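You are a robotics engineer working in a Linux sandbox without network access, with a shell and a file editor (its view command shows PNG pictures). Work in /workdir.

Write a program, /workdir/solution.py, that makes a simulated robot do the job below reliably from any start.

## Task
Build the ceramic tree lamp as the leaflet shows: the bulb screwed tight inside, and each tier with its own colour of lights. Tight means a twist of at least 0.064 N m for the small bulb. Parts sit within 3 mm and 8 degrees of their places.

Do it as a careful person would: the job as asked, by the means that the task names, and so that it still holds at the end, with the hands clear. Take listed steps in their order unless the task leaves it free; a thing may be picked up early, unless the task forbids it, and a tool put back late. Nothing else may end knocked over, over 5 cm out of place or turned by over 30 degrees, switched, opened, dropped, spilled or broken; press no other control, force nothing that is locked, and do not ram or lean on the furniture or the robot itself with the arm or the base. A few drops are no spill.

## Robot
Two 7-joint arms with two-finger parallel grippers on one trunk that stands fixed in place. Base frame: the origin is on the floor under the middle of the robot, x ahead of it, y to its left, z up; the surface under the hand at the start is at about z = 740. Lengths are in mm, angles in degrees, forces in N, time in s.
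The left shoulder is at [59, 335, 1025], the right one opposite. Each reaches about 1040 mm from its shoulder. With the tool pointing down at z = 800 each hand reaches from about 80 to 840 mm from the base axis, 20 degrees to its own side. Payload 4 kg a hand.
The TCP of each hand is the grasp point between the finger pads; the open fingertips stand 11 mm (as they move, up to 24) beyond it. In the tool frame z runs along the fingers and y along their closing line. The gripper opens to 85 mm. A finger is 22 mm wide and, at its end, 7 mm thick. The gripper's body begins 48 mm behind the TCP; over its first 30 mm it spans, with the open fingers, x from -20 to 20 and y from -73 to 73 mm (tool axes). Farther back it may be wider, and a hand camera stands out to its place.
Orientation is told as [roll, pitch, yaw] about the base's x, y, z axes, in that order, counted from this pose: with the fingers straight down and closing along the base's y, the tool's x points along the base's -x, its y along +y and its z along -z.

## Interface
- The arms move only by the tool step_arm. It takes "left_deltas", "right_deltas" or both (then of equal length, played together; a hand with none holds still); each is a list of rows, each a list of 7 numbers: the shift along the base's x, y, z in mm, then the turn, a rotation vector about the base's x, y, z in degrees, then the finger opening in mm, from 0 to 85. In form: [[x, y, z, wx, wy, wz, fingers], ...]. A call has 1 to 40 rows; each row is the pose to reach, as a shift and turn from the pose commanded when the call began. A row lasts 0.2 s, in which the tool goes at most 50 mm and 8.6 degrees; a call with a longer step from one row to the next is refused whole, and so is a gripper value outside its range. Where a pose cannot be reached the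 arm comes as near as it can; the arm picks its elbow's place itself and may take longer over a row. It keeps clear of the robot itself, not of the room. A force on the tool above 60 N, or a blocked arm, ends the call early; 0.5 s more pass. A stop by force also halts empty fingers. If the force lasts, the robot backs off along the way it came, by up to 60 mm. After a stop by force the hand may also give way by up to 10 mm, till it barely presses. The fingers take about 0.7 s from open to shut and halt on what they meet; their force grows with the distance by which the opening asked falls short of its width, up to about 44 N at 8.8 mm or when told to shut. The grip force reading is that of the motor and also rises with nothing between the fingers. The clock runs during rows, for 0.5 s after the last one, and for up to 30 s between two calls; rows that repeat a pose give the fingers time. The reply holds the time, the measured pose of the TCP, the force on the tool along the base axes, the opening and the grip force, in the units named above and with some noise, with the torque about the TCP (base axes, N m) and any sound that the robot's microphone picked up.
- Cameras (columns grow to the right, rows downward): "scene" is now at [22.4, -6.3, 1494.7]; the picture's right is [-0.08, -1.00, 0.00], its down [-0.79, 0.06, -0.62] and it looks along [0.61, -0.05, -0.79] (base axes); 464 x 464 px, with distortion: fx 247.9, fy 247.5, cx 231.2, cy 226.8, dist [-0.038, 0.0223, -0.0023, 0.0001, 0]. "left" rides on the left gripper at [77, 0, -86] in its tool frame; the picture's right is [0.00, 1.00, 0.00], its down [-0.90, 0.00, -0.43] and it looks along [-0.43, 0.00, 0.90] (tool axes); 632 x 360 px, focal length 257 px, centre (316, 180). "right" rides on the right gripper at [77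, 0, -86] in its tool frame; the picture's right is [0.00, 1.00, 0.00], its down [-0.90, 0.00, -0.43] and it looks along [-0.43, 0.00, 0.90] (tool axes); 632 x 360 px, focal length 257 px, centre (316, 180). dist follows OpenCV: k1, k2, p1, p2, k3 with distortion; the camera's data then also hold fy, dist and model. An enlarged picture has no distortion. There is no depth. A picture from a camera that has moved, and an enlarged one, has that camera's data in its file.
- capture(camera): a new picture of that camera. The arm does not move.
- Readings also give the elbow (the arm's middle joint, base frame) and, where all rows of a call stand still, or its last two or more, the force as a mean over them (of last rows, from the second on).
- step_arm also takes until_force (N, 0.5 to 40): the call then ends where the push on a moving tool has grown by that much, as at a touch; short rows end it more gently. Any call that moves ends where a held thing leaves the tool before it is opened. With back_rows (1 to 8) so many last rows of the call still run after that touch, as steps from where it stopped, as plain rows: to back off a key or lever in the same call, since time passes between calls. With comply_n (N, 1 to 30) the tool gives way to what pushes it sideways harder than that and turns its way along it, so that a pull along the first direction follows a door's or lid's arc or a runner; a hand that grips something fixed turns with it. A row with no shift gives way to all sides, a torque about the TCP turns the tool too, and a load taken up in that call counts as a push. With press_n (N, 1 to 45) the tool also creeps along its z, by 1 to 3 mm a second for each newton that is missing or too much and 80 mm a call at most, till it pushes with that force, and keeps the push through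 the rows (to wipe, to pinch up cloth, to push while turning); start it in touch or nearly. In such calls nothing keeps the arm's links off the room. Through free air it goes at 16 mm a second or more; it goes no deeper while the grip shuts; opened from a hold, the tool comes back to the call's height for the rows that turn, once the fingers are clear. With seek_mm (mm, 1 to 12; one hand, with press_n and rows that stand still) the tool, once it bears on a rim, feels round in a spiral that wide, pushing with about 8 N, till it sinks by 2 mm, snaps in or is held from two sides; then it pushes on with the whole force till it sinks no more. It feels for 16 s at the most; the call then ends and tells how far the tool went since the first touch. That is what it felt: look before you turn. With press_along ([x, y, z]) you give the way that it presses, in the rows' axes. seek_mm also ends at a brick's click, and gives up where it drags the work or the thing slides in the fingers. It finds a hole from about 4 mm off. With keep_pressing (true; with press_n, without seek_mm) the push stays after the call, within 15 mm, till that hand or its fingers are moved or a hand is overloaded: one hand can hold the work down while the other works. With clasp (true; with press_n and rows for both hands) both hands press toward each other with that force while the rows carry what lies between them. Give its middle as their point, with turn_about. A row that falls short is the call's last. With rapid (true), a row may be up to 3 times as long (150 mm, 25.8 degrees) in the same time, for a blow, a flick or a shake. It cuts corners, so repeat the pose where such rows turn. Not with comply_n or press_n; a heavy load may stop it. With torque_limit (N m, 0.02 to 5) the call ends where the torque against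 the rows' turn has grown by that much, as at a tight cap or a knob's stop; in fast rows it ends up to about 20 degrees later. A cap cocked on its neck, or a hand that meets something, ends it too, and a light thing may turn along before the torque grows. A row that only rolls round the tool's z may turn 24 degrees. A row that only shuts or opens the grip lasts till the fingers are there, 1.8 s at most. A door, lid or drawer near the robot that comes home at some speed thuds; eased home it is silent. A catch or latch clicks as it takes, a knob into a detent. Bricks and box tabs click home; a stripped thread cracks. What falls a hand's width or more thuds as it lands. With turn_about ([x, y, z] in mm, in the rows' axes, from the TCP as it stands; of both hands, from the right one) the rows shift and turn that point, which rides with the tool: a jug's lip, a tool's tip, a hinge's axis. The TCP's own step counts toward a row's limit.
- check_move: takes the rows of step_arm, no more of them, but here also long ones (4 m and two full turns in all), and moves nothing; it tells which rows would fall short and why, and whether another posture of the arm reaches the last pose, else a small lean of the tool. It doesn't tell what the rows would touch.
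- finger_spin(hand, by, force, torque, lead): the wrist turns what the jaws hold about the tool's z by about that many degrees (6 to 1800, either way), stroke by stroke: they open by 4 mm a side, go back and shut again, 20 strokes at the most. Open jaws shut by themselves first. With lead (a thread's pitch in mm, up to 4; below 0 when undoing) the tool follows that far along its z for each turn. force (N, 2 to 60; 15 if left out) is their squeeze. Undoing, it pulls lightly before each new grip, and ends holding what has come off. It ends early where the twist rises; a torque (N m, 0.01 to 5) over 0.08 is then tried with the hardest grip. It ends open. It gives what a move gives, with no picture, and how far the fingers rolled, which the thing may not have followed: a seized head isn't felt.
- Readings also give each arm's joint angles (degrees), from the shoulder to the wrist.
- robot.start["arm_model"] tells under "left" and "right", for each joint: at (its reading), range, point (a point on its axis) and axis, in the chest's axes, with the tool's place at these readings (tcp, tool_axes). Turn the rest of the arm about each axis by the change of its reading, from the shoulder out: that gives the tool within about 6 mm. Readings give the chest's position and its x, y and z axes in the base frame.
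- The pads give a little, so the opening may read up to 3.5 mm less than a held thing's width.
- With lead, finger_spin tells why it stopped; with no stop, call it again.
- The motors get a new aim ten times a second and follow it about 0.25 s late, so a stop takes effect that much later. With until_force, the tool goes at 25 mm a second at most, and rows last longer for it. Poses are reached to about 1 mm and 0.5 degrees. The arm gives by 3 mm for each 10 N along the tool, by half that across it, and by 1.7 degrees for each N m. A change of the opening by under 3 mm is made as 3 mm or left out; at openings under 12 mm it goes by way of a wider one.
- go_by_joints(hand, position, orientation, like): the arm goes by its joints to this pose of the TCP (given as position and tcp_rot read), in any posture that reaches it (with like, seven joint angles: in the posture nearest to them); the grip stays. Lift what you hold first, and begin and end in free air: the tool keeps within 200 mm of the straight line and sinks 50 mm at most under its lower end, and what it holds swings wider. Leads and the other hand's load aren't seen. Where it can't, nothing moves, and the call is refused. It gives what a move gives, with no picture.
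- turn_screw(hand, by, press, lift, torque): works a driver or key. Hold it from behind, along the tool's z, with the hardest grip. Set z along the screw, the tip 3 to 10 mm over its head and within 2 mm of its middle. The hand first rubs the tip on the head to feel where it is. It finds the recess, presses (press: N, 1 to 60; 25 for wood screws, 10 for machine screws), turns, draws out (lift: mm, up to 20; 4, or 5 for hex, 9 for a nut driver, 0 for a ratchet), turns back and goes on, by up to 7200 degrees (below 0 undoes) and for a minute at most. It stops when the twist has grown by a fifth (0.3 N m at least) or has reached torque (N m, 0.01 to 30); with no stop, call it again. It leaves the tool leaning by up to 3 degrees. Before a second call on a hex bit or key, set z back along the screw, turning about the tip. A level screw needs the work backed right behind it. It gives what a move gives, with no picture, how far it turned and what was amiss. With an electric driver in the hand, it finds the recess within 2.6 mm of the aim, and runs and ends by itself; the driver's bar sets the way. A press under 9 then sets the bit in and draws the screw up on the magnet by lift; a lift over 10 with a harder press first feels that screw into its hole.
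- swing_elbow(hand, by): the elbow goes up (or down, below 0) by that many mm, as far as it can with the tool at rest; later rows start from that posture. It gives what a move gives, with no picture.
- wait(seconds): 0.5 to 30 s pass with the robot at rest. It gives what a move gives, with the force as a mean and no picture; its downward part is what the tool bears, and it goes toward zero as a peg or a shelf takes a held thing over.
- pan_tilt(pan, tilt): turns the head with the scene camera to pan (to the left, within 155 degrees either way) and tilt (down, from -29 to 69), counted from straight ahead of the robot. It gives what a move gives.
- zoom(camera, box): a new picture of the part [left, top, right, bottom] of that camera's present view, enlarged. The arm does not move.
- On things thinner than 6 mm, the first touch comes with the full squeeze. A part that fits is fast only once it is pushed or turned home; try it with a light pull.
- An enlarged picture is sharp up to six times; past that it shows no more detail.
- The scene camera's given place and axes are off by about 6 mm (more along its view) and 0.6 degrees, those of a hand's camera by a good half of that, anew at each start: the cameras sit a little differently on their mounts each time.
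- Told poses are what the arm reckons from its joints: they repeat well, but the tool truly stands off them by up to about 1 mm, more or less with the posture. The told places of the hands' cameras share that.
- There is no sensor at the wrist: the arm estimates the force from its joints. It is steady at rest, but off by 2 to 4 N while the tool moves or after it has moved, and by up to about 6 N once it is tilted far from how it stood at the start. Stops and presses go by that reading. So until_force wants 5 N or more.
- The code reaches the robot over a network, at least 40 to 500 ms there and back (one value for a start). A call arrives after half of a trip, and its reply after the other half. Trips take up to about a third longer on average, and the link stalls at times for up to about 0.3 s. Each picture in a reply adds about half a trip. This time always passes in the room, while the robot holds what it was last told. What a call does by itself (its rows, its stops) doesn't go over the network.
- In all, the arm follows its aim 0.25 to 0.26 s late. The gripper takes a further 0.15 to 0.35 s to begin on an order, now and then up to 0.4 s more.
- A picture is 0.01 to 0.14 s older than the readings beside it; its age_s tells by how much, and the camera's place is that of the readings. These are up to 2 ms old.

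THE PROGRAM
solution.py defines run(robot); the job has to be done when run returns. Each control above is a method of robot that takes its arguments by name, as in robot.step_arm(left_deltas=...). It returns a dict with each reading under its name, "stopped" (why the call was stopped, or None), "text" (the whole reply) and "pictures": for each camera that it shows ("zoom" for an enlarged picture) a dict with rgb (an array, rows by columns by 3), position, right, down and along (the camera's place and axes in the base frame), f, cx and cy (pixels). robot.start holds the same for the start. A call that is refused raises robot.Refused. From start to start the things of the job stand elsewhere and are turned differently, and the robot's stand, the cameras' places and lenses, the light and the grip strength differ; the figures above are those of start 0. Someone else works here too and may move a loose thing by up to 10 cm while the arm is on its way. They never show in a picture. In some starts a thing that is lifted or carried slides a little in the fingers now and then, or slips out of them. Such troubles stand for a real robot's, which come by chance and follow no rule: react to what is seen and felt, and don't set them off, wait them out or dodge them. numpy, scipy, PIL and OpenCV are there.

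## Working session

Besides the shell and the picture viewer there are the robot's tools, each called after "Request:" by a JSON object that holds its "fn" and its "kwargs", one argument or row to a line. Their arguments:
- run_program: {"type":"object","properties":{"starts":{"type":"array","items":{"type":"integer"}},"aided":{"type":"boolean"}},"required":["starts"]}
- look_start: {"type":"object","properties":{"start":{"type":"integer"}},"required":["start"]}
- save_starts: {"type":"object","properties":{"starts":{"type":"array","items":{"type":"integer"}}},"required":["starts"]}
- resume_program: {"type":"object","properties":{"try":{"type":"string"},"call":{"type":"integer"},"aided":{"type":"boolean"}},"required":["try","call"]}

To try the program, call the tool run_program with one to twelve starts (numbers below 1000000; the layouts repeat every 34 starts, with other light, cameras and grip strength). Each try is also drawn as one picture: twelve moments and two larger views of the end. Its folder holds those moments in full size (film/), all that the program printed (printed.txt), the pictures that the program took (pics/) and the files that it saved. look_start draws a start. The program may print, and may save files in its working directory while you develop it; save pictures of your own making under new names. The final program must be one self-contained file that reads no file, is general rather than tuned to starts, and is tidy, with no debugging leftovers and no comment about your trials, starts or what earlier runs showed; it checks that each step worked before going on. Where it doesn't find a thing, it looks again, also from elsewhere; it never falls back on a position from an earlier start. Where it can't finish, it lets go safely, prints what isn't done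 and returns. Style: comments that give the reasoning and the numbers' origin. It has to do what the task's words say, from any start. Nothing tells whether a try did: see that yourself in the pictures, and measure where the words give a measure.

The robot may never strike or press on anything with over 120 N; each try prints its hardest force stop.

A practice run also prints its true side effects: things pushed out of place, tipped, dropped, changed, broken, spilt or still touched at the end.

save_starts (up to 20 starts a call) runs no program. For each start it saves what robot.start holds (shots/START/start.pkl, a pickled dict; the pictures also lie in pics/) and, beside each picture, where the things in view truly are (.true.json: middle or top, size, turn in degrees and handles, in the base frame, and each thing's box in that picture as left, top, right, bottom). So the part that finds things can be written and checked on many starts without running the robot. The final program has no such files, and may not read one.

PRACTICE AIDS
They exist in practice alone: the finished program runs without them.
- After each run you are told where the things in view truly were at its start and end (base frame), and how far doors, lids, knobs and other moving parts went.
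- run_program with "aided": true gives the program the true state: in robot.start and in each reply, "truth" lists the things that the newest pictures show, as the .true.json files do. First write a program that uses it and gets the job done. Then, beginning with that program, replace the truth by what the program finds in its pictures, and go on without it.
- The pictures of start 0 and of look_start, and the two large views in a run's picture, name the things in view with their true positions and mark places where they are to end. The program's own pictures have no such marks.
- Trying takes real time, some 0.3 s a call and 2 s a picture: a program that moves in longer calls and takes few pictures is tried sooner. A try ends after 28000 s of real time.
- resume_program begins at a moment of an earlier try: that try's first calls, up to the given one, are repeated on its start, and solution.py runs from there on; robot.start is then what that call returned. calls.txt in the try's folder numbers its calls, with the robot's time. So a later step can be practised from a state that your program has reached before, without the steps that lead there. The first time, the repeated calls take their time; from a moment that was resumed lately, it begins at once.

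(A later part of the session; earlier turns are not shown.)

```bash
cd /workdir/dev/src; cat a_head.py c_arm.py
```

```text
"""Builds the ceramic tree lamp.  Lengths are in mm, angles in degrees, forces in N."""
import collections
import contextlib
import functools
import itertools
import math

import cv2
import numpy as np
from scipy.optimize import least_squares
from scipy.spatial import ConvexHull, KDTree
from scipy.spatial.distance import cdist
from scipy.spatial.transform import Rotation

TABLE = 740.0                       # height of the table top, from the task
UP = np.array([0.0, 0.0, 1.0])


class Trouble(Exception):
    """A step did not work out."""


class NoWay(Trouble):
    """No free way was found; nothing has moved."""


class Stuck(Trouble):
    """A part does not go home."""


# ---------------------------------------------------------------- geometry

def about(axis, angle):
    """The matrix of a turn about one of the axes 'x', 'y', 'z'."""
    c, s = math.cos(math.radians(angle)), math.sin(math.radians(angle))
    return np.array({'x': [[1, 0, 0], [0, c, -s], [0, s, c]],
                     'y': [[c, 0, s], [0, 1, 0], [-s, 0, c]],
                     'z': [[c, -s, 0], [s, c, 0], [0, 0, 1]]}[axis])


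def turned(vector):
    return Rotation.from_rotvec(vector, degrees=True).as_matrix()


def wrap(angle, period=360.0):
    return (angle + period / 2) % period - period / 2


def bearing(v):
    return math.degrees(math.atan2(v[1], v[0]))


def heading(angle):
    return about('z', angle)[:, 0]


def norm(v):
    return float(np.linalg.norm(v))


def unit(v):
    return v / max(norm(v), 1e-9)


def angle_between(a, b):
    return math.degrees(math.acos(min(1.0, max(-1.0, float(unit(a) @ unit(b))))))


def circle(radius, z=0.0, count=24, x=0.0, y=0.0):
    a = np.linspace(0, 2 * np.pi, count, endpoint=False)
    return np.c_[x + radius * np.cos(a), y + radius * np.sin(a), np.full(count, float(z))]


class Frame:
    """A place p and axes R (as columns); frame(points) maps points out of the frame."""

    def __init__(self, p=(0, 0, 0), R=None):
        self.p = np.array(p, float)
        self.R = np.eye(3) if R is None else np.array(R, float)

    def __call__(self, points):
        return np.asarray(points, float) @ self.R.T + self.p

    def __mul__(self, other):
        return Frame(self(other.p), self.R @ other.R)

    def inverse(self):
        return Frame(-self.R.T @ self.p, self.R.T)

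    def shifted(self, by):
        return Frame(self.p + by, self.R)

    @property
    def yaw(self):
        return bearing(self.R[:, 0])

    @property
    def tilt(self):
        return angle_between(self.R[:, 2], UP)


def standing(p, yaw=0.0):
    return Frame(p, about('z', yaw))


def tool_pose(p, turn, lean=0.0):
    """A hand with level closing line.  Its camera is on the side `turn`, and the
    fingers point away from straight down by `lean` towards that side."""
    return Frame(p, about('z', turn) @ about('y', -lean) @ np.diag([1.0, -1.0, -1.0]))


def turn_and_lean(pose):
    turn = bearing(pose.R[:, 1]) + 90
    return wrap(turn), math.degrees(math.atan2(pose.R[:, 2] @ heading(turn), -pose.R[2, 2]))


# ---------------------------------------------------------------- the arms

UPPER_ARM, FOREARM, HAND_LENGTH = 420.8, 314.4, 309.3       # from robot.start["arm_model"]
# The hand camera in the tool frame, as the task gives it (columns: right, down, along).
CAMERA = Frame([77, 0, -86], np.array([[0, 1, 0], [-0.9028, 0, -0.43], [-0.43, 0, 0.9028]]).T)
PICTURE = (632, 360)
STANDOFF = 45.0                     # the hand looks at a part from this far back along its fingers


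def fingertips(opening):
    """How far the fingertips stand beyond the TCP: 11 when open, 24 when shut (57 mm links)."""
    return math.sqrt(57.2 ** 2 - (opening / 2 - 5.4) ** 2) - 32.5


@functools.cache
def hand_boxes(opening):
    """The hand as boxes in the tool frame, (low corner, high corner) each: from the task's figures and
    from pictures by the other hand.  The first six are the fingers' ends; the pads have round corners."""
    w, tip = opening / 2, fingertips(opening)
    finger = [(-11, 11, w, w + 7.5, tip - 37.5, tip - 2.5), (-8, 8, w, w + 7.5, tip - 6, tip),
              (-7.5, 7.5, w, w + 14, tip - 45, tip - 6), (-20, 20, w, w + 36, -48, tip - 39)]
    boxes = [box for x0, x1, y0, y1, z0, z1 in finger for box in ((x0, x1, y0, y1, z0, z1), (x0, x1, -y1, -y0, z0, z1))]
    boxes += [(-20, 20, -min(73, w + 42), min(73, w + 42), -100, -48),      # body
              (-46, 46, -46, 46, -355, -85),                                # wrist
              (65, 97, -15, 15, -116, -76), (30, 70, -15, 15, -130, -95),   # camera and its bracket
              (35, 85, -47, 47, -200, -126), (-52, -30, -25, 25, -127, -83)]
    return np.array(boxes, float).reshape(-1, 3, 2).transpose(0, 2, 1)


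def box_corners(boxes):
    return np.array([block(*box.T.ravel()) for box in boxes])


class Link:
    """The robot, with its newest readings."""

    def __init__(self, robot):
        self.robot = robot
        self.readings = dict(robot.start)

    def call(self, control, **arguments):
        try:
            reply = getattr(self.robot, control)(**arguments)
        except self.robot.Refused as refusal:
            raise Trouble(f'{control} was refused: {refusal}') from refusal
        self.readings.update(reply)
        return reply


class Arm:
    def __init__(self, link, side):
        self.link, self.side = link, side
        self.sign = 1 if side == 'left' else -1
        self.shoulder = np.array([59.0, 335.0 * self.sign, 1025.0])
        self.aim = self.pose                # rows count from the commanded pose
        self.grip = 85.0
        self.focal = link.robot.start['pictures'][side]['f']
        self.fix = Frame()                  # true camera in the told one; see calibrate()
        self.white = None                   # the camera's colour cast, known once it is calibrated
        self.load = None                    # the thing in the fingers, with its pose in the tool frame

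    def read(self, name):
        return np.array(self.link.readings[f'{self.side}_{name}'], float)

    @property
    def pose(self):
        turn = Rotation.from_euler('xyz', self.read('tcp_rot'), degrees=True).as_matrix()
        return Frame(self.read('position'), turn @ np.diag([-1.0, 1.0, -1.0]))

    @property
    def opening(self):
        return float(self.read('grip_width'))

    @property
    def held(self):
        return Thing(self.load.kind, self.pose * self.load.pose)

    def outward(self, p):
        return bearing(np.asarray(p)[:2] - self.shoulder[:2])

    def elbow_for(self, wrist):
        """The elbow's highest place for this place of the wrist."""
        far, way = norm(wrist - self.shoulder), unit(wrist - self.shoulder)
        along = (UPPER_ARM ** 2 - FOREARM ** 2 + far ** 2) / (2 * far)
        height = math.sqrt(max(UPPER_ARM ** 2 - along ** 2, 1.0))
        return self.shoulder + along * way + height * unit(UP - way[2] * way)

    def slack(self, pose):
        """How far the pose is, elbow up, from the nearest limit of the arm, in degrees or
        their like; below 0 it is not to be used.  The bounds keep 10 to 20 degrees off the
        joints' ends, and off the straight wrist and the plumb upper arm, where two joints would spin."""
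        wrist = pose.p - HAND_LENGTH * pose.R[:, 2]
        far = norm(wrist - self.shoulder)
        stretch = min(728 - far, (far - 275) / 2, (norm((wrist - self.shoulder)[:2]) - 150) / 2)
        if stretch < 0:
            return stretch
        elbow, out = self.elbow_for(wrist), self.outward(wrist)
        forearm, elbow_axis = unit(wrist - elbow), heading(out + 90)
        wrist_axis = unit(np.cross(forearm, pose.R[:, 2]))
        bend = angle_between(forearm, pose.R[:, 2])
        return min(stretch, 107 - bend, bend - 12, (105 - angle_between(elbow_axis, wrist_axis)) / 2,
                   155 - angle_between(wrist_axis, -pose.R[:, 1]), 2 * (82 - angle_between(elbow - self.shoulder, heading(out))))

    def between(self, a, b, fineness=1):
        """Poses from a to b, a row (or a part of one) apart.  The camera never swings through the side that
        faces the shoulder, where the last joint has its ends."""
        ends = []
        for pose in (a, b):
            turn, lean = turn_and_lean(pose)
            out = self.outward(pose.p - HAND_LENGTH * pose.R[:, 2])
            ends.append(np.r_[pose.p, out + wrap(turn - out), lean])
        step = ends[1] - ends[0]
        count = max(1, math.ceil(fineness * max(norm(step[:3]) / 36, norm(step[3:]) / 7)))
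        rows = [ends[0] + step * i / count for i in range(1, count)]
        return [tool_pose(r[:3], r[3], r[4]) for r in rows] + [b]

    def rows(self, poses):
        return [[*map(float, pose.p - self.aim.p),
                 *map(float, Rotation.from_matrix(pose.R @ self.aim.R.T).as_rotvec(degrees=True)),
                 float(self.grip)] for pose in poses]

    def step(self, poses, **options):
        """One call of step_arm.  Returns why it was stopped, or None."""
        reply = self.link.call('step_arm', **{self.side + '_deltas': self.rows(poses)}, **options)
        pose = self.pose
        on_aim = norm(pose.p - poses[-1].p) < 2.5 or 'out of reach' not in reply['text']
        self.aim = poses[-1] if on_aim and not reply['stopped'] and 'press_n' not in options else pose
        return reply['stopped'] or (None if on_aim else 'out of reach')

    def follow(self, poses):
        """Runs through the poses in free air, in calls that turn by less than 140 degrees."""
        for first in range(0, len(poses), 18):
            stopped = self.step(poses[first:first + 18])
            if stopped:
                raise Trouble(f'the {self.side} arm stopped: {stopped}')

    def go(self, pose):
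        self.follow(self.between(self.aim, pose))

    def line(self, pose, row):
        """Poses on the straight way to a near pose, `row` mm apart."""
        turn = Rotation.from_matrix(pose.R @ self.aim.R.T).as_rotvec(degrees=True)
        count = min(40, max(1, math.ceil(max(norm(pose.p - self.aim.p) / row, norm(turn) / 5))))
        return [Frame(self.aim.p + (pose.p - self.aim.p) * i / count, turned(turn * i / count) @ self.aim.R)
                for i in range(1, count + 1)]

    def fingers(self, opening):
        self.grip = opening
        self.step([self.aim])

    def check_grip(self):
        if self.load and self.opening < 3.5:        # the thinnest place on any part is 5
            lost, self.load = self.load, None
            raise Trouble(f'the {lost} has slipped out')

    def back_off(self):
        self.follow(self.line(self.aim.shifted(-STANDOFF * self.aim.R[:, 2]), 8))

    def rest(self, seconds=0.5):
        self.link.call('wait', seconds=seconds)

    def raise_elbow(self):
        """The arm lets its elbow drift; a low one would sweep the table."""
        pose = self.pose
        sunk = self.elbow_for(pose.p - HAND_LENGTH * pose.R[:, 2])[2] - self.read('elbow')[2]
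        if sunk > 60:
            self.link.call('swing_elbow', hand=self.side, by=float(sunk - 15))

    def straighten(self):
        """In free air: undoes a drift of the first and third joint against each other, which would end at their stops."""
        angles = self.read('joint angles')
        if angles[1] < 0 or abs(angles[2]) > 45:
            with contextlib.suppress(Trouble):
                self.link.call('go_by_joints', hand=self.side, position=self.read('position').tolist(),
                               orientation=self.read('tcp_rot').tolist(),
                               like=[-self.sign * self.outward(self.aim.p), 20, 0, 100, 0, 80, 0])
                self.aim = self.pose
            say('straighten', self.side, angles, self.read('joint angles'))  #D

    def unwind(self):
        """Turns the last joint to the middle of its range, rising clear of the table."""
        model = self.link.robot.start['arm_model'][self.side]
        turn = -model['at'][6] * np.sign(model['axis'][6][2])
        start, count = self.aim, 24
        rise = max(0.0, TABLE + 340 - start.p[2])
        self.follow([Frame(start.p + UP * rise * min(1, i / 4), about('z', turn * i / count) @ start.R)
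                     for i in range(1, count + 1)])

    def camera(self, pose=None):
        return (pose or self.pose) * CAMERA * self.fix

    def pose_to_see(self, target, distance, turn, lean):
        """The pose that has the target 15 degrees above the picture's middle, clear of the fingers."""
        R = tool_pose((0, 0, 0), turn, lean).R
        return Frame(target - R @ CAMERA(distance * unit(np.array([0, -0.27, 1.0]))), R)

    def look(self, points=None):
        """A picture, enlarged to these points as far as it stays sharp; without points, the whole view."""
        box = [0, 0, *PICTURE]
        if points is not None:
            seen = self.camera().inverse()(points)
            uv = self.focal * seen[:, :2] / np.maximum(seen[:, 2:], 1) + np.array(PICTURE) / 2
            low, high = np.clip(uv.min(0), 0, PICTURE), np.clip(uv.max(0), 0, PICTURE)
            half = np.array(PICTURE) / 2 * min(1.0, max(1 / 6, *((high - low) / PICTURE)))
            middle = np.clip((low + high) / 2, half, PICTURE - half)
            box = [int(round(v)) for v in (*(middle - half), *(middle + half))]
        picture = self.link.call('zoom', camera=self.side, box=box)['pictures']['zoom']
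        view = View(picture, self.fix, 1.0 if self.white is None else self.white)
        fingers = box_corners(hand_boxes(round(self.opening))[:8])
        view.paint(view.hidden, self.pose(fingers), 1, wider=0.012 * view.f)
        return view
```

```bash
cd /workdir/dev/src; cat d_parts.py f_room.py g_bench.py
```

```text
# ---------------------------------------------------------------- the parts
# All sizes were measured on the parts, in pictures of the hand cameras.  A part's frame has its
# origin at the middle of its foot and z along its axis.

def lathe(*profile, x=0.0, y=0.0):
    """A round, convex piece from (height, radius) pairs."""
    return np.vstack([circle(radius, z, 20, x, y) for z, radius in profile])


def block(x0, x1, y0, y1, z0, z1):
    return np.array(list(itertools.product((x0, x1), (y0, y1), (z0, z1))), float)


def skin_of(pieces, spacing):
    """Points on the faces of convex pieces, about `spacing` apart."""
    points = []
    for piece in pieces:
        for corners in piece[ConvexHull(piece).simplices]:
            count = math.ceil(cdist(corners, corners).max() / spacing * 1.5)
            shares = np.array([(i, j, count - i - j) for i in range(count + 1) for j in range(count + 1 - i)])
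            points.append(shares @ corners / count)
    points = np.vstack([*pieces, *points])
    return points[np.unique(np.round(points / spacing), axis=0, return_index=True)[1]]


class Shape:
    """A part's colour and convex pieces.  It is held where it is `width` wide, at the height `grip`
    on its axis, with the fingertips one of `depths` beyond that point, from any of so many `sides`.
    `fallen` is how it is turned when it lies on its side; `holes` of that `bore` show from above."""

    fallen = holes = None

    def __init__(self, colour, pieces, **measures):
        self.colour, self.pieces = colour, pieces
        corners = np.vstack(pieces)
        self.height, self.radius = corners[:, 2].max(), np.hypot(*corners[:, :2].T).max()
        self.skin = skin_of(pieces, 3.5 if self.radius < 50 else 5)
        self.__dict__.update(measures)


def tier(skirt, waist, shoulder, collar, sockets, socket_yaw):
    """A tier from its outline's (height, radius) pairs.  The next part rests on the shoulder, round
    the square collar, which is 12 high.  The sockets' tops are at the (height, radius) given."""
    half, (rim, out) = collar / 2, sockets
    sockets = np.array([out * heading(socket_yaw + 90 * i) + rim * UP for i in range(4)])
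    pieces = [lathe((0, skirt), (5, skirt), waist), lathe(waist, shoulder),
              block(-half, half, -half, half, shoulder[0], shoulder[0] + 12)]
    pieces += [lathe((5, 7.5), (rim, 7.5), x=x, y=y) for x, y, _ in sockets]
    return Shape('green', pieces, shoulder=shoulder[0], sockets=sockets, holes=sockets - CHAMFER * UP, bore=HOLE,
                 width=collar, grip=shoulder[0] + 9, depths=(7, 5, 3), sides=4)


def star_point(angle):
    """One of the star's five points, with its bevel; the star's middle is 34 above its foot."""
    flat = np.array([r * heading(angle + a)[:2] for r, a in ((0, 0), (10.5, -36), (20.7, 0), (10.5, 36))])
    return np.array([(x, y * side, 34 + z) for size, y in ((1, 4.6), (0.91, 5.8)) for z, x in size * flat for side in (-1, 1)])


STEM = 11.0                         # length of the stems of the lights and of the star
HOLE = Bore(2.8)                    # the holes for them in the tiers,
TRAY_HOLE = Bore(3.0)               # in the tray,
CAP_HOLE = Bore(4.0, cap=8.2)       # and in the tip's white cap
SOCKET = Bore(10.0)                 # the bulb's socket
CHAMFER = 1.2                       # in a tier, such a hole's dark part begins this far below the rim
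LIGHTS = ('red', 'yellow', 'blue')
TIERS = ('large', 'medium', 'small')
SHAPES = {
    'base': Shape('white', [lathe((0, 61), (20, 60.5), (34, 46)), block(-23, 23, -23, 23, 34, 46)], shoulder=34.0),
    'large': tier(76, (20, 52), (48, 34), 40, (20, 70), 0),
    'medium': tier(61, (20, 40), (46, 27), 31, (20.3, 52), 45),
    'small': tier(43, (19, 25), (44, 18), 20, (21.3, 36), 0),
    'tip': Shape('green', [lathe((0, 26.5), (3, 26.5), (31, 9.3)), lathe((31, 9), (42, 8.2))],
                 holes=np.array([42 * UP]), bore=CAP_HOLE, width=18.0, grip=37, depths=(6, 4), sides=8),
    'star': Shape('yellow', [lathe((0, 2.3), (1, 2.5), (STEM, 2.5)), lathe((STEM, 5.7), (24, 5.7))]
                  + [star_point(72 * i) for i in range(5)], width=12.0, grip=34, depths=(8, 4), sides=2,
                  fallen=about('x', 90)),
    'bulb': Shape('white', [lathe((0, 3.3), (3, 6.3), (16.7, 6.3)),
                            lathe((16.7, 6.8), (24, 10.9), (45.5, 10.9), (56.4, 6.2), (59, 0.5))],
                  width=21.6, grip=35, depths=(8, 6, 4, 2), sides=24, fallen=about('y', -90)),
    **{colour: Shape(colour, [lathe((0, 2.3), (1, 2.5), (STEM, 2.5)),
                              lathe((10.5, 6.2), (20, 6.6), (24, 5.8), (29, 4.3), (33, 2.6), (37, 0.6))],
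                     width=12.4, grip=19, depths=(5.5, 3.5, 2), sides=24, fallen=about('y', -90))
       for colour in LIGHTS},
    # The wooden tray has its origin in its top face, amid the twelve holes, and x towards the star.
    'tray': Shape(None, [block(-185, 185, -44, 44, -18, 0)]),
}
TRAY_TOP = TABLE + 18
TRAY_HOLES = np.array([(43.0 * (i - 2.5), y, 0) for i in range(6) for y in (-21.5, 21.5)])
TRAY_BULB_HOLE = np.array([-158.0, 0, 0])
TRAY_STAR_HOLE = np.array([162.0, 0, 0])
STOCK = {kind: 4 if kind in LIGHTS else 1 for kind in SHAPES if kind != 'tray'}


class Thing:
    def __init__(self, kind, pose):
        self.kind, self.shape, self.pose = kind, SHAPES[kind], pose

    def __str__(self):
        return self.kind + (' light' if self.kind in LIGHTS else ' tier' if self.kind in TIERS else '')

    @property
    def middle(self):
        return self.pose(UP * self.shape.height / 2)

    @property
    def pieces(self):
        return [self.pose(piece) for piece in self.shape.pieces]

    @property
    def skin(self):
        return self.pose(self.shape.skin)

    @property
    def surroundings(self):
        """Points that frame the thing with some room to spare."""
        return np.vstack([self.skin + offset for offset in 8 * np.vstack([np.eye(3), -np.eye(3)])])

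# ---------------------------------------------------------------- keeping clear

SPARE = np.array([0] * 6 + [6] * 8)       # kept round each of the hand's boxes; only the fingers' ends are known exactly


def lowest(pose, opening, load=None):
    """The height of the lowest point of the hand with its load."""
    hand = ((hand_boxes(round(opening)) * pose.R[2]).min(1).sum(1) + pose.p[2] - SPARE).min()
    return min(hand, (pose * load.pose)(np.vstack(load.shape.pieces))[:, 2].min()) if load else hand


def clearance(pose, opening, points, enough, load=None):
    """The least gap between the hand, with its load, and the points or the table; `enough` at the most."""
    boxes = hand_boxes(round(opening))
    gaps = [enough, lowest(pose, opening, load) - TABLE]
    x, y, z = local = pose.R.T @ points.T - (pose.p @ pose.R)[:, None]
    for group in (slice(0, 6), slice(6, 9), slice(9, None)):            # small groups have few points near them
        low, high = boxes[group, 0].min(0) - enough - 6, boxes[group, 1].max(0) + enough + 6
        near = local[:, (z > low[2]) & (z < high[2]) & (x > low[0]) & (x < high[0]) & (abs(y) < high[1])].T[:, None]
        if len(near):
            outside = np.maximum(np.maximum(boxes[group, 0] - near, near - boxes[group, 1]), 0)
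            gaps.append((np.sqrt((outside ** 2).sum(2).min(0)) - SPARE[group]).min())
    if load:
        held = pose * load.pose
        x, y, z = held.R.T @ points.T - (held.p @ held.R)[:, None]
        beside, beyond = np.sqrt(x * x + y * y) - load.shape.radius, np.maximum(-z, z - load.shape.height)
        gaps.append(math.sqrt((np.maximum(beside, 0) ** 2 + np.maximum(beyond, 0) ** 2).min()))
    return min(gaps)


def forearm_gap(arm, pose, points):
    """The gap between the forearm, 55 in radius with its joints, and the points."""
    wrist = pose.p - HAND_LENGTH * pose.R[:, 2]
    forearm = arm.elbow_for(wrist) - wrist
    near = points[points[:, 2] > min(wrist[2], wrist[2] + forearm[2]) - 80] - wrist
    along = np.clip(near @ forearm / (forearm @ forearm), 0, 1)
    return np.linalg.norm(near - along[:, None] * forearm, axis=1).min(initial=200) - 55


def is_free(arm, pose, points, gap, slack=0.0):
    """Whether the arm reaches the pose and keeps this gap there, with its fingers and load as they are."""
    return (arm.slack(pose) >= slack and clearance(pose, arm.grip, points, gap, arm.load) >= gap
            and forearm_gap(arm, pose, points) >= 10)


def route(arm, goal, points):
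    """A free way to the goal: up, across and down.  It is as low and straight as can be, so that a
    thing that slips out has not far to fall; else it bends, or passes things more closely."""
    start = arm.aim
    slack = min(-2, arm.slack(start), arm.slack(goal)) - 3

    def at_level(pose, z):
        return pose.shifted(UP * max(0, z - pose.p[2]))

    def is_open(a, b, gap):
        if norm((a.p - b.p)[:2]) + norm(a.R - b.R) < 1e-6:      # straight up or down, as tight as the end is
            gap = clearance(min(a, b, key=lambda pose: pose.p[2]), arm.grip, points, gap + 2, arm.load) - 2
        return all(is_free(arm, pose, points, gap, slack) for pose in arm.between(a, b, 3))

    # A loose part, 60 high at the most, may have been moved into the way unseen.
    level = max(min(start.p[2], goal.p[2]),
                *(pose.p[2] + TABLE + 66 - lowest(pose, arm.grip, arm.load) for pose in (start, goal)))
    direct = arm.between(start, goal)
    turn, lean = turn_and_lean(direct[(len(direct) - 1) // 2])
    middle = (start.p + goal.p) / 2
    bends = [(0, None)] + [(0.6 * abs(far), tool_pose(middle - far * heading(arm.outward(middle)), turn, np.clip(lean, -10, 25)))
                           for far in (70, -70, 150, -150, 240)]
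    bends += [(100, end.shifted(80 * heading(way))) for end in (start, goal) for way in range(0, 360, 45)]
    ways = [(rise + cost + 30 * (12 - gap), level + rise, bend, gap)
            for rise in range(0, 360, 16) for cost, bend in bends for gap in (12, 7)]
    for _, z, bend, gap in sorted(ways, key=lambda way: way[0]):
        stops = [start, *(at_level(pose, z) for pose in (start, bend, goal) if pose), goal]
        legs = [(a, b) for a, b in itertools.pairwise(stops) if norm(a.p - b.p) + norm(a.R - b.R) > 1e-6]
        if all(is_free(arm, stop, points, gap, slack) for stop in stops[1:-1]) and all(is_open(*leg, gap) for leg in legs):
            return [pose for a, b in legs for pose in (*arm.between(a, b), b)][:-1]
    raise NoWay(f'the {arm.side} arm has no free way')

# ---------------------------------------------------------------- the bench: what is where

HEAD_HEIGHT = 1495.0                # of the scene camera, from the task
COLOURS = ('green', 'white', *LIGHTS)


class Bench:
    """The robot at its table, and what it knows of the things there."""

    def __init__(self, robot):
        self.link = Link(robot)
        self.arms = [Arm(self.link, side) for side in ('left', 'right')]
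        self.busy = None                    # the arm that is out over the table
        self.head_fix, self.head_white = Frame(), white_of(robot.start['pictures']['scene']['rgb'])
        self.centre = None                  # rough middle of the parts
        self.tray = self.leaflet = self.wood = None
        self.colours = None                 # of the lights, for each tier from the bottom up
        self.table = None                   # the sides of the area that is surely table
        self.backdrop = np.zeros((0, 3))    # points of the leaflet and of what stands behind it
        self.loose, self.tree = [], []

    def obstacles(self, *without):
        return np.vstack([self.backdrop] + [t.skin for t in (self.tray, *self.loose, *self.tree) if t not in without])

    # ---- moving

    def parking(self, arm):
        """Beside the table and out of the head's sight."""
        way = bearing(self.centre) + 50 * arm.sign
        return tool_pose(arm.shoulder + 310 * heading(way) - 15 * UP, way, -20)

    def park(self):
        arm, self.busy = self.busy, None
        if arm:
            try:
                arm.follow(route(arm, self.parking(arm), self.obstacles()))
            except Trouble:
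                self.busy = arm
                raise
            arm.straighten()

    def travel(self, arm, goal):
        """Only one arm is over the table at a time, so they never meet."""
        if self.busy is not arm:
            self.park()
            self.busy = arm
        arm.follow(route(arm, goal, self.obstacles()))
        arm.raise_elbow()

    # ---- the head's view

    def overview(self):
        """One large picture of the table, put together from nine enlarged ones, 330 wide each."""
        self.park()
        whole = View(self.link.call('capture', camera='scene')['pictures']['scene'])
        middle, side = whole.project(self.centre + 50 * UP), int(330 * whole.scale(self.centre))
        tiles = []
        for offset in itertools.product((0, -1, 1), repeat=2):
            corner = np.round(middle + (np.array(offset) - 0.5) * side).astype(int)
            box = [int(v) for v in (*(corner - 2), *(corner + side + 2))]
            tiles.append(self.link.call('zoom', camera='scene', box=box)['pictures']['zoom'])
        first, width = tiles[0], len(tiles[0]['rgb'])
        margin = int(0.9 * width)
        blank = np.zeros((width + 2 * margin, width + 2 * margin, 3), np.uint8)
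        large = View(dict(first, rgb=blank, cx=first['cx'] + margin, cy=first['cy'] + margin),
                     self.head_fix, self.head_white)
        for tile in map(View, tiles[::-1]):
            ratio = large.f / tile.f
            cv2.warpAffine(tile.rgb, np.c_[ratio * np.eye(2), large.middle - ratio * tile.middle],
                           tuple(large.size), large.rgb, borderMode=cv2.BORDER_TRANSPARENT)
        return large

    def head_look(self, points):
        """A picture by the head, enlarged to these points."""
        self.park()
        uv = View(self.link.call('capture', camera='scene')['pictures']['scene'], self.head_fix).project(points)
        box = [int(v) for v in (*(uv.min(0) - 8), *(uv.max(0) + 8))]
        return View(self.link.call('zoom', camera='scene', box=box)['pictures']['zoom'], self.head_fix, self.head_white)

    def clear_the_view(self):
        """Finds the table by the green parts, and takes the arms out of the way."""
        picture = self.link.robot.start['pictures']['scene']
        for pan in (0, -50, 50, None):
            view = View(picture, white=self.head_white)
            r, g, b = view.channels
            green = view.at_height(np.argwhere((g > 1.45 * r) & (g > 1.15 * b) & (g > 25))[:, ::-1], TABLE + 25)
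            green = green[np.hypot(*green[:, :2].T) < 1000]     # what is farther is out of reach
            if len(green) > 30:
                break
            if pan is None:
                raise Trouble('no green parts are in sight')
            self.link.call('pan_tilt', pan=pan, tilt=45)
            picture = self.link.call('capture', camera='scene')['pictures']['scene']
        self.centre = green.mean(0)
        for arm in self.arms:
            arm.unwind()
            arm.go(self.parking(arm))
            arm.straighten()

    def take_stock(self, aside):
        """Finds all things, with the head turned to the table or by `aside` past it, and calibrates the cameras."""
        self.link.call('pan_tilt', pan=bearing(self.centre) + aside,
                       tilt=math.degrees(math.atan2(HEAD_HEIGHT - TABLE - 60, norm(self.centre[:2]))))
        self.head_fix = Frame()
        view = self.overview()
        self.take_in(view)
        self.calibrate(min(self.arms, key=lambda arm: abs(norm(arm.shoulder - self.tray.pose.p) - 500)))
        self.calibrate_head(view)
        self.take_in(view)
        feet = np.vstack([self.leaflet[:2], *self.tray.pieces, *(thing.pose.p for thing in self.loose)])
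        self.table = ConvexHull(feet[:, :2]).equations

    def take_in(self, view):
        """Takes all things from the head's picture."""
        tray, sheet = find_tray(view, self.centre), find_leaflet(view)
        if tray is None or sheet is None:
            raise Trouble('the tray or the leaflet is not in sight')
        self.tray = Thing('tray', tray)
        self.wood = view.tint(plane_grid(tray, 36, 3)) / view.white      # a colour card for the hands' cameras
        self.colours = read_colours(view, sheet)
        rear = standing(sheet[:2].mean(0), bearing(sheet[1] - sheet[0]))
        self.leaflet = np.vstack([sheet, sheet[:2] + 300 * rear.R[:, 1]])    # it stands like a tent
        # Jars stand behind the leaflet's line, partly hidden: that whole end of the table is kept clear of.
        self.backdrop = np.vstack([skin_of([np.vstack([sheet, sheet + 10 * rear.R[:, 1]])], 12),
                                   rear(skin_of([block(-380, 380, 50, 200, 0, 130)], 20))])
        self.loose = []
        self.survey(view)

    def calibrate_head(self, view):
        """The head's camera may be 20 off at the table; the tray, as the hand measured it, sets it right."""
        rough = find_tray(view, self.centre)
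        holes = [(find_hole(view, standing(rough(hole)), TRAY_HOLE, 5), self.tray.pose(hole)) for hole in TRAY_HOLES]
        seen, true = np.array([pair for pair in holes if pair[0] is not None]).transpose(1, 0, 2)
        uv = view.project(seen)

        def misses(x):
            view.camera = view.told * Frame(x[:3], turned(x[3:]))
            return np.r_[(view.project(true) - uv).ravel() / 0.4, x / (5, 5, 8, 0.6, 0.6, 0.6)]

        x = least_squares(misses, np.zeros(6)).x
        self.head_fix = Frame(x[:3], turned(x[3:]))
        view.camera = view.told * self.head_fix

    def mask_for(self, view, colour, thing=None):
        """The colour's mask, unknown where the leaflet, other known parts of that
        colour, or parts in front of the thing may be what the picture shows."""
        mask = view.mask(colour)
        if colour == 'green':           # glints and the white sockets belong to the green parts
            closed = cv2.morphologyEx(np.uint8(mask == 1), cv2.MORPH_CLOSE, np.ones((5, 5), np.uint8))
            mask[(filled(closed) > 0) & (mask == 0)] = 1
        view.paint(mask, [self.leaflet], UNKNOWN, wider=0.01 * view.f)
        for other in (*self.loose, *self.tree):
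            if other is thing or (other.middle - view.camera.p) @ view.camera.R[:, 2] < 40:
                continue
            alike = other.shape.colour == colour or (colour == 'white' and other.shape.colour == 'green')
            if alike or (thing and norm(other.middle - view.camera.p) < norm(thing.middle - view.camera.p)):
                cover = np.zeros_like(mask)
                view.paint(cover, other.pieces, 1, wider=3 * alike * view.scale(other.middle))
                mask[(cover > 0) & (alike | (mask == 0))] = UNKNOWN
        return mask

    def is_gone(self, view, thing):
        """Whether the picture plainly shows that the thing is not where it was."""
        outline = np.zeros_like(view.hidden)
        view.paint(outline, thing.pieces, 1)
        if not outline.any() or view.shows(thing.skin).mean() < 0.6:
            return False
        seen = self.mask_for(view, thing.shape.colour, thing)[outline > 0]
        return np.mean(seen == 0) > 0.7

    def strangers(self, view, colour, kinds):
        """The parts that explain those patches of a colour which no known part does, the best fits first."""
        mask, found = self.mask_for(view, colour), []
        for blob in blobs(np.uint8(mask == 1), 20):
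            middle = view.at_height(blob.mean(0), TABLE + 20)
            area = len(blob) / view.scale(middle) ** 2
            x, y, _ = self.tray.pose.inverse()(middle)
            if {'green': 700, 'white': 350}.get(colour, 70) < area < 25000 and abs(x) < 450 and -200 < y < 380:
                fitting = [kind for kind in kinds if SHAPES[kind].colour == colour
                           and 0.3 < area / (SHAPES[kind].radius * SHAPES[kind].height) < 7]
                alone = np.where(mask == UNKNOWN, mask, 0)
                alone[blob[:, 1], blob[:, 0]] = 1
                thing, overlap = identify(view, alone, blob.mean(0), fitting, self.tray.pose)
                if overlap > 0.55 and view.shows(thing.skin).mean() > 0.7:
                    found.append((overlap, thing))
        return [thing for _, thing in sorted(found, key=lambda fit: -fit[0])]

    def discover(self, view):
        """Adds the missing parts that a picture shows."""
        for colour in COLOURS:
            for thing in self.strangers(view, colour, [kind for kind in STOCK if self.missing(kind)]):
                if self.missing(thing.kind):
                    if thing.shape.holes is not None or thing.kind in ('base', 'bulb'):
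                        thing.pose = fit_exactly(view, thing, 15) or thing.pose
                    self.loose.append(thing)

    def survey(self, view):
        """Lists the loose parts anew.  Those that don't show stay as they were, unless their place is plainly empty."""
        known, self.loose = self.loose, [thing for thing in self.loose if thing.pose.p[2] > TRAY_TOP + 10]
        self.discover(view)
        for thing in known:
            found = any(other.kind == thing.kind and norm(other.middle - thing.middle) < 20 for other in self.loose)
            if self.missing(thing.kind) and not found and not self.is_gone(view, thing):
                self.loose.append(thing)
        rec('over', None, view, self, self.loose + self.tree, len(self.loose))  #D

    def missing(self, kind):
        """How many parts of this kind are not accounted for."""
        loads = [arm.load for arm in self.arms if arm.load]
        return STOCK[kind] - sum(thing.kind == kind for thing in (*self.loose, *self.tree, *loads))

    # ---- the hands' cameras

    def calibration_poses(self, arm):
        """Seven poses from which the hand sees the tray, as unlike as can be.  The first shows the most of it."""
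        def holes_seen(pose):
            seen = arm.camera(pose).inverse()(holes)
            return np.all(np.abs(seen[:, :2] / seen[:, 2:] + (0, 0.2)) < (1.05, 0.38), axis=1).sum()

        holes, points, out = self.tray.pose(TRAY_HOLES), self.obstacles(), arm.outward(self.tray.pose.p)
        poses = [arm.pose_to_see(self.tray.pose((x, 0, 0)), distance, out + turn, lean) for distance in (200, 150, 250)
                 for lean in (15, 0, 35, -20) for turn in range(-120, 121, 30) for x in (0, -60, 60)]
        poses = [pose for pose in poses if holes_seen(pose) >= 7 and is_free(arm, pose, points, 25, slack=5)]
        chosen = sorted(poses, key=holes_seen, reverse=True)[:1]
        while 0 < len(chosen) < 7:
            chosen.append(max(poses, key=lambda pose: min(
                norm(pose.R - other.R) + norm(pose.R[:, 2] - other.R[:, 2]) + norm(pose.p - other.p) / 200 for other in chosen)))
        return chosen[:1] + sorted(chosen[1:], key=lambda pose: wrap(turn_and_lean(pose)[0] - out))

    def calibrate(self, arm):
        """Finds where the hand's camera truly sits, by looking at the tray's holes from several sides."""
        rough, white, sightings = self.tray.pose, None, []
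        for pose in self.calibration_poses(arm):
            try:
                self.travel(arm, pose)
            except NoWay:
                continue
            arm.rest()
            view = arm.look(rough(TRAY_HOLES * 1.2))
            seen, holes = find_pattern(view, rough, 170, TRAY_HOLE, TRAY_HOLES,
                                       lambda trial: 1 - norm(trial.p - rough.p) / 20 - norm(trial.R - rough.R) * 5)
            if len(holes) >= 4 and norm(seen.p - rough.p) < 40:
                sightings += [(view, number, view.project(hole)) for number, hole in holes.items()]
                if white is None:
                    rough, white = seen, view.tint(plane_grid(seen, 36, 3)) / self.wood
        if len({view for view, _, _ in sightings}) < 3:
            raise Trouble(f'the {arm.side} camera could not be calibrated')

        def misses(x):
            fix, tray = Frame(x[:3], turned(x[3:6])), standing(rough.p + x[6:9], rough.yaw + x[9])
            for view, _, _ in sightings:
                view.camera = view.told * fix
            off = [(view.project(tray(TRAY_HOLES[k])) - uv) / view.scale(tray.p) for view, k, uv in sightings]
            return np.r_[np.ravel(off) / 0.5, x[:6] / (3, 3, 5, 0.4, 0.4, 0.4), (tray.p[2] - TRAY_TOP) / 0.4]

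        x = least_squares(misses, np.zeros(10), loss='soft_l1').x
        arm.fix, self.tray.pose = Frame(x[:3], turned(x[3:6])), standing(rough.p + x[6:9], rough.yaw + x[9])
        arm.white = white
        print('calibration', arm.side, x.round(2), self.tray.pose.p.round(2), len(sightings), np.std(misses(x)[:-7]) * 0.5)  #D
```

```bash
cd /workdir/dev/src; cat h_plan.py i_hands.py
```

```text
# ---------------------------------------------------------------- choosing grips and views

Plan = collections.namedtuple('Plan', 'cost arm thing grasp width spread')
# Where a part is to go: any of the poses, coming straight down by `rise`.  A part with a stem or a thread
# enters a dark hole, the mouth: (its height above the seated part's foot, its bore).
Seat = collections.namedtuple('Seat', 'poses rise mouth', defaults=(26.0, None))
LEANS = (0, 4, -4, 8, -8, 16, -16, 24, -24, 32, -32, 40, 48, 56)
SPREADS = (16.0, 8.0)               # the fingers come down this much wider than the part, if there is room
RELEASE = 9.0                       # and let go by opening this much


def upright_at(places, yaw=0.0, sides=24):
    return [standing(place, yaw + 360 * side / sides) for place in places for side in range(sides)]


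def grasps(thing, lean):
    """The hand's poses that hold the part with this lean, each with the width held and a cost for
    being shallower than the best.  Out of a tight place, a lying bulb can also be taken by
    its ends or its thread.  A lying star can only be taken by its two side points."""
    pose, shape = thing.pose, thing.shape
    if pose.tilt < 20:
        ways = [(pose.yaw + 360 * side / shape.sides, shape.grip, shape.width, 0) for side in range(shape.sides)]
    else:
        along = bearing(pose.R[:, 2])
        height, width = (40.4, 40.0) if thing.kind == 'star' else (shape.grip, shape.width)
        ways = [(along + turn, height, width, 0) for turn in (0, 180)]
        if thing.kind == 'bulb':
            ways += [(along + turn, shape.height / 2, shape.height, 3) for turn in (90, 270)]
            ways += [(along + turn, 5.0, 12.6, 4) for turn in (0, 180)]
    for (turn, height, width, cost), depth in itertools.product(ways, shape.depths):
        hand = tool_pose(pose(height * UP), turn, lean)
        yield hand.shifted(hand.R[:, 2] * (depth - fingertips(width))), width, cost + (shape.depths[0] - depth) / 3


def strain(arm, poses, opening, points, leeway=0.0):
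    """0 where the arm has ample reach and room in all these poses, more where either gets short, and
    infinite past the limits.  Those are drawn tight for plans, and have some leeway for what is found there."""
    slack = min(arm.slack(pose) for pose in poses)
    if slack < -2 - 2 * leeway:
        return math.inf
    gap = math.inf
    for pose in poses:
        gap = min(gap, clearance(pose, opening, points, 6), forearm_gap(arm, pose, points) - 15)
        if gap < 0.7 - 0.6 * leeway:
            return math.inf
    return max(0, 12 - slack) / 6 + (6 - gap) / 2 + 4 * (slack < 1) + 4 * (gap < 1.5)


def in_sight(eye, targets, points):
    """Whether none of the points lies on the lines of sight to the targets, but for their last 12."""
    for target in np.atleast_2d(targets):
        way = unit(eye - target)
        along = points @ way - target @ way
        between = (along > 12) & (along < norm(eye - target))
        if (np.linalg.norm(points[between] - target - along[between, None] * way, axis=1) < 5).any():
            return False
    return True


def placing_cost(arm, kind, place, width, goal, rise, points, leeway=0.0):
    """The cost of setting a part down at the goal with the hand at `place`."""
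    lean = turn_and_lean(place)[1]
    if abs(place.R[2, 1]) > 0.09 or abs(lean) > 85:
        return math.inf
    poses = [place, place.shifted(UP * rise), place.shifted(-STANDOFF * place.R[:, 2])]
    cost = strain(arm, poses, width + RELEASE, points, leeway) + abs(lean) / 16
    if cost < math.inf and kind in LIGHTS:
        cost += 2 * (not in_sight(arm.camera(poses[1]).p, goal.p + STEM * UP, points))
        cost += arm.slack(poses[1].shifted(35 * UP)) < 0                # it can't come in over the tree
    return cost + 2 * (kind in ('star', *LIGHTS) and 12 < lean < 50)     # the part would hide its own stem


def plan_move(arms, fee, thing, seat, points, limit=math.inf, known=None):
    """The cheapest way under the limit, or None, for one hand to take the part and set it into the
    seat.  fee(arm, grasp) is an added cost; `known` keeps the costs of placing between calls."""
    best, around = Plan(limit, *[None] * 5), np.vstack([points, thing.skin])
    known = {} if known is None else known
    for lean, arm in itertools.product(LEANS, arms):
        for grasp, width, cost in grasps(thing, lean):
            cost += fee(arm, grasp) + abs(lean) / 16 + abs(wrap(turn_and_lean(grasp)[0] - arm.outward(grasp.p))) / 300
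            if cost >= best.cost:
                continue
            back = -STANDOFF * grasp.R[:, 2]
            poses = [grasp, grasp.shifted(back / 2), grasp.shifted(back), grasp.shifted(30 * UP)]
            for rank, spread in enumerate(SPREADS):
                tight = 1.5 * rank + strain(arm, poses, width + spread, points)
                if tight < 2.5:
                    break
            cost += tight
            if cost >= best.cost or clearance(grasp, width + 5, around, 1) < 1:
                continue
            hand = thing.pose.inverse() * grasp
            for goal in seat.poses:
                place = goal * hand
                key = (arm.side, *np.round(place.p), *np.round(place.R[:, 0], 1))
                if key not in known:
                    known[key] = placing_cost(arm, thing.kind, place, width, goal, seat.rise, points)
                if cost + known[key] < best.cost:
                    best = Plan(cost + known[key], arm, thing, grasp, width, spread)
    return best if best.arm else None


def vantages(arm, targets, points, distance):
    """Poses from which the hand's camera sees the targets from above, the best first."""
    middle = np.mean(targets, axis=0)
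    turn = turn_and_lean(arm.aim)[0]
    options = []
    for swing, lean, far, high in itertools.product(range(-150, 180, 30), (8, 22, 36), (1, 1.3, 1.7), (0.3, 0.55)):
        R = tool_pose(middle, turn + swing, lean).R
        pose = Frame(middle - R @ CAMERA(far * distance * unit(np.array([0, -high, 1.0]))), R)
        steep = angle_between(arm.camera(pose).p - middle, UP)
        options.append((abs(swing) / 90 + 4 * far + max(0, steep - 15) / 8 + norm(pose.p - arm.aim.p) / 300, pose))
    for _, pose in sorted(options, key=lambda option: option[0]):
        if is_free(arm, pose, points, 16):
            camera = arm.camera(pose)
            seen = camera.inverse()(targets)
            if np.all(np.abs(seen[:, :2] / seen[:, 2:]) < (1.15, 0.66)) and in_sight(camera.p, targets, points):
                yield pose


def peeps(arm, targets, points):
    """Poses near the present one, and turned alike, from which the camera sees the targets past the load."""
    axes = about('z', turn_and_lean(arm.aim)[0])
    fingers = skin_of(box_corners(hand_boxes(round(arm.opening))[:8]), 4)
    screen = np.vstack([arm.load.pose(arm.load.shape.skin), fingers])
    for shift in sorted(itertools.product((0, -20, 20, -40, 40), (0, -35, 35, -55, 55), (0, 20, 40)), key=norm)[1:]:
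        pose = arm.aim.shifted(axes @ shift)
        seen = arm.camera(pose).inverse()(targets)
        if (np.all(np.abs(seen[:, :2] / seen[:, 2:]) < (1.1, 0.62)) and is_free(arm, pose, points, 12, -4)
                and in_sight(arm.camera(pose).p, targets, np.vstack([points, pose(screen)]))):
            yield pose

# ---------------------------------------------------------------- taking parts

class Taker(Bench):
    def __init__(self, robot):
        super().__init__(robot)
        self.failures = []                  # (arm, grasp) of the grips that failed in the present step

    def fee(self, arm, grasp):
        """Changing arms and calibrating a camera take time; a grip that failed is likely to fail again."""
        alike = sum(arm is other and norm(grasp.p - failed.p) < 15 and norm(grasp.R - failed.R) < 0.7
                    for other, failed in self.failures)
        return 0.7 * (arm is not self.busy) + 1.5 * (arm.white is None) + 2 * alike

    def nearest_arm(self, place):
        return max(self.arms, key=lambda arm: arm.slack(tool_pose(place, arm.outward(place))) + 15 * (arm is self.busy))

    def look_at(self, arm, targets, frame=None, distance=170.0, skip=0):
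        """Goes where the targets are in view and takes a picture that shows the points `frame`."""
        if arm.white is None:
            self.calibrate(arm)
        for pose in itertools.islice(vantages(arm, targets, self.obstacles(), distance), 3 * skip, 3 * skip + 4):
            try:
                self.travel(arm, pose)
            except NoWay:
                continue
            arm.rest()
            return arm.look(targets if frame is None else frame)
        raise NoWay(f'the {arm.side} hand finds no place to look from')

    def refit(self, view, thing):
        """Corrects a loose part's pose by a picture.  Tells whether the part was seen well enough."""
        fitted, overlap = fit_on_level(view, self.mask_for(view, thing.shape.colour, thing), thing)
        seen = overlap > 0.55 and view.shows(fitted.middle)
        exact = fit_exactly(view, fitted if seen else thing, 10)
        self.last_refit = (overlap, exact is not None)  #D
        pose = exact or (fitted.pose if seen and thing.kind != 'bulb' else None)
        thing.pose = pose or thing.pose
        return pose is not None

    def measure(self, arm, thing):
        """Looks at the part's neighbours, then closely at the part.  Any of them may have been moved."""
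        arm.rest()
        view = arm.look()
        for other in self.loose:
            if other.kind in LIGHTS and norm(other.middle - thing.middle) < 120:
                self.refit(view, other)
        rec('wide', arm, view, self, self.loose)  #D
        if not self.failures[:-1] and any(norm(other.middle - thing.middle) < 70 + other.shape.radius
                                          for colour in ('green', *LIGHTS) for other in self.strangers(view, colour, STOCK)):
            raise Trouble(f'something has been moved near the {thing}')
        view = arm.look(thing.surroundings)
        before = thing.pose  #D
        if not self.refit(view, thing):
            rec('unseen', arm, view, self, [thing], self.last_refit)  #D
            self.loose.remove(thing)
            raise Trouble(f'the {thing} is not where it was')
        rec('close', arm, view, self, [thing], self.last_refit, thing.pose.p - before.p, wrap(thing.pose.yaw - before.yaw))  #D

    def at_hand(self, kind):
        """The loose parts of a kind.  If none is known, a hand looks from above
        where the head can't see: first behind the lamp, then all round."""
        middle = self.tree[0].pose.p if self.tree else self.centre
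        for far, way in itertools.product((140, 280), (0, 60, -60, 120, -120, 180)):
            spot = middle + far * heading(bearing(middle) + way)
            on_table = np.all(self.table[:, :2] @ spot[:2] + self.table[:, 2] < 40)
            if on_table and all(thing.kind != kind for thing in self.loose):
                with contextlib.suppress(NoWay):
                    view = self.look_at(self.nearest_arm(spot + 100 * UP), [spot], spot + circle(160), distance=250)
                    self.discover(view)
                    rec('search', self.busy, view, self, self.loose, len(self.loose))  #D
        things = [thing for thing in self.loose if thing.kind == kind]
        if not things:
            raise Trouble(f'no {Thing(kind, None)} is in sight')
        return things

    def take(self, plan):
        """Goes to the part, measures it, takes it and lifts it."""
        arm, thing = plan.arm, plan.thing
        hand = thing.pose.inverse() * plan.grasp
        say('take', thing, arm.side, plan.cost, np.array(turn_and_lean(plan.grasp)), plan.grasp.p, plan.width, plan.spread)  #D
        if arm.white is None:
            self.calibrate(arm)
        self.failures.append((arm, plan.grasp))
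        arm.grip = min(85.0, plan.width + plan.spread)
        self.travel(arm, plan.grasp.shifted(-STANDOFF * plan.grasp.R[:, 2]))
        self.measure(arm, thing)
        grasp = thing.pose * hand
        back = -grasp.R[:, 2]
        if norm(grasp.p - plan.grasp.p) > 12 or norm(grasp.R - plan.grasp.R) > 0.3 or strain(
                arm, [grasp, grasp.shifted(20 * back)], arm.grip, self.obstacles(thing), leeway=1) == math.inf:
            raise NoWay(f'the grip on the {thing} has to be chosen anew')
        arm.follow(arm.line(grasp.shifted(0.8 * STANDOFF * back), 10))
        if arm.step(arm.line(grasp.shifted(8 * back), 5) + [grasp.shifted(k * back) for k in (5, 2.5, 0)], until_force=10):
            say(txt(self))  #D
            arm.back_off()
            raise Trouble(f'the fingers met something on their way to the {thing}')
        arm.fingers(0.0)
        if abs(arm.opening - plan.width) > 4:
            say(txt(self))  #D
            arm.fingers(min(85.0, plan.width + plan.spread))
            arm.back_off()
            raise Trouble(f'the fingers did not close on the {thing}')
        self.failures.pop()
        self.loose.remove(thing)
        if thing.kind == 'star' and thing.pose.tilt < 20:       # the pads turn its faces to lie on them
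            thing.pose = standing(thing.pose.p, arm.pose.yaw)
        arm.load = Thing(thing.kind, arm.pose.inverse() * thing.pose)
        self.check_load(arm, carried=False)
        arm.follow(arm.line(arm.aim.shifted(30 * UP), 8))

    def check_load(self, arm, carried, also=()):
        """Measures how the part sits in the fingers, in a picture that also shows the points given.
        One picture can't tell a shift ahead from a slide downward: a part that still stands on
        the table can only be off ahead, and one that has been carried may have slid."""
        arm.rest()
        arm.check_grip()
        held, axes = arm.held, about('z', turn_and_lean(arm.pose)[0])
        view = arm.look(np.vstack([held.surroundings, *also]))
        if held.shape.holes is not None:
            spread = (0.3, 0.3, 1.5, 0.3, 2, 0.5) if carried else (1.5, 2, 0.1, 0.3, 0.5, 2)
            pose, fit = fit_by_holes(view, held, axes, np.array(spread))
        else:
            shifts = [(0, 0), (-1.2, 1.2), (-12, 1.5)] if carried else [(-2.4, 2.4), (-2.1, 2.1), (0, 0)]
            pose, fit = fit_by_edges(view, held, axes, shifts + [(0, 0), (-12 * carried, 12 * carried), (0, 0)])
        rec('hover' if carried else 'gripped', arm, view, self, [Thing(held.kind, pose)], fit, axes.T @ (pose.p - held.pose.p), axes.T @ Rotation.from_matrix(pose.R @ held.pose.R.T).as_rotvec(degrees=True), arm.opening)  #D
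        if fit > 0.45:
            arm.load.pose = arm.pose.inverse() * pose
        return view
```

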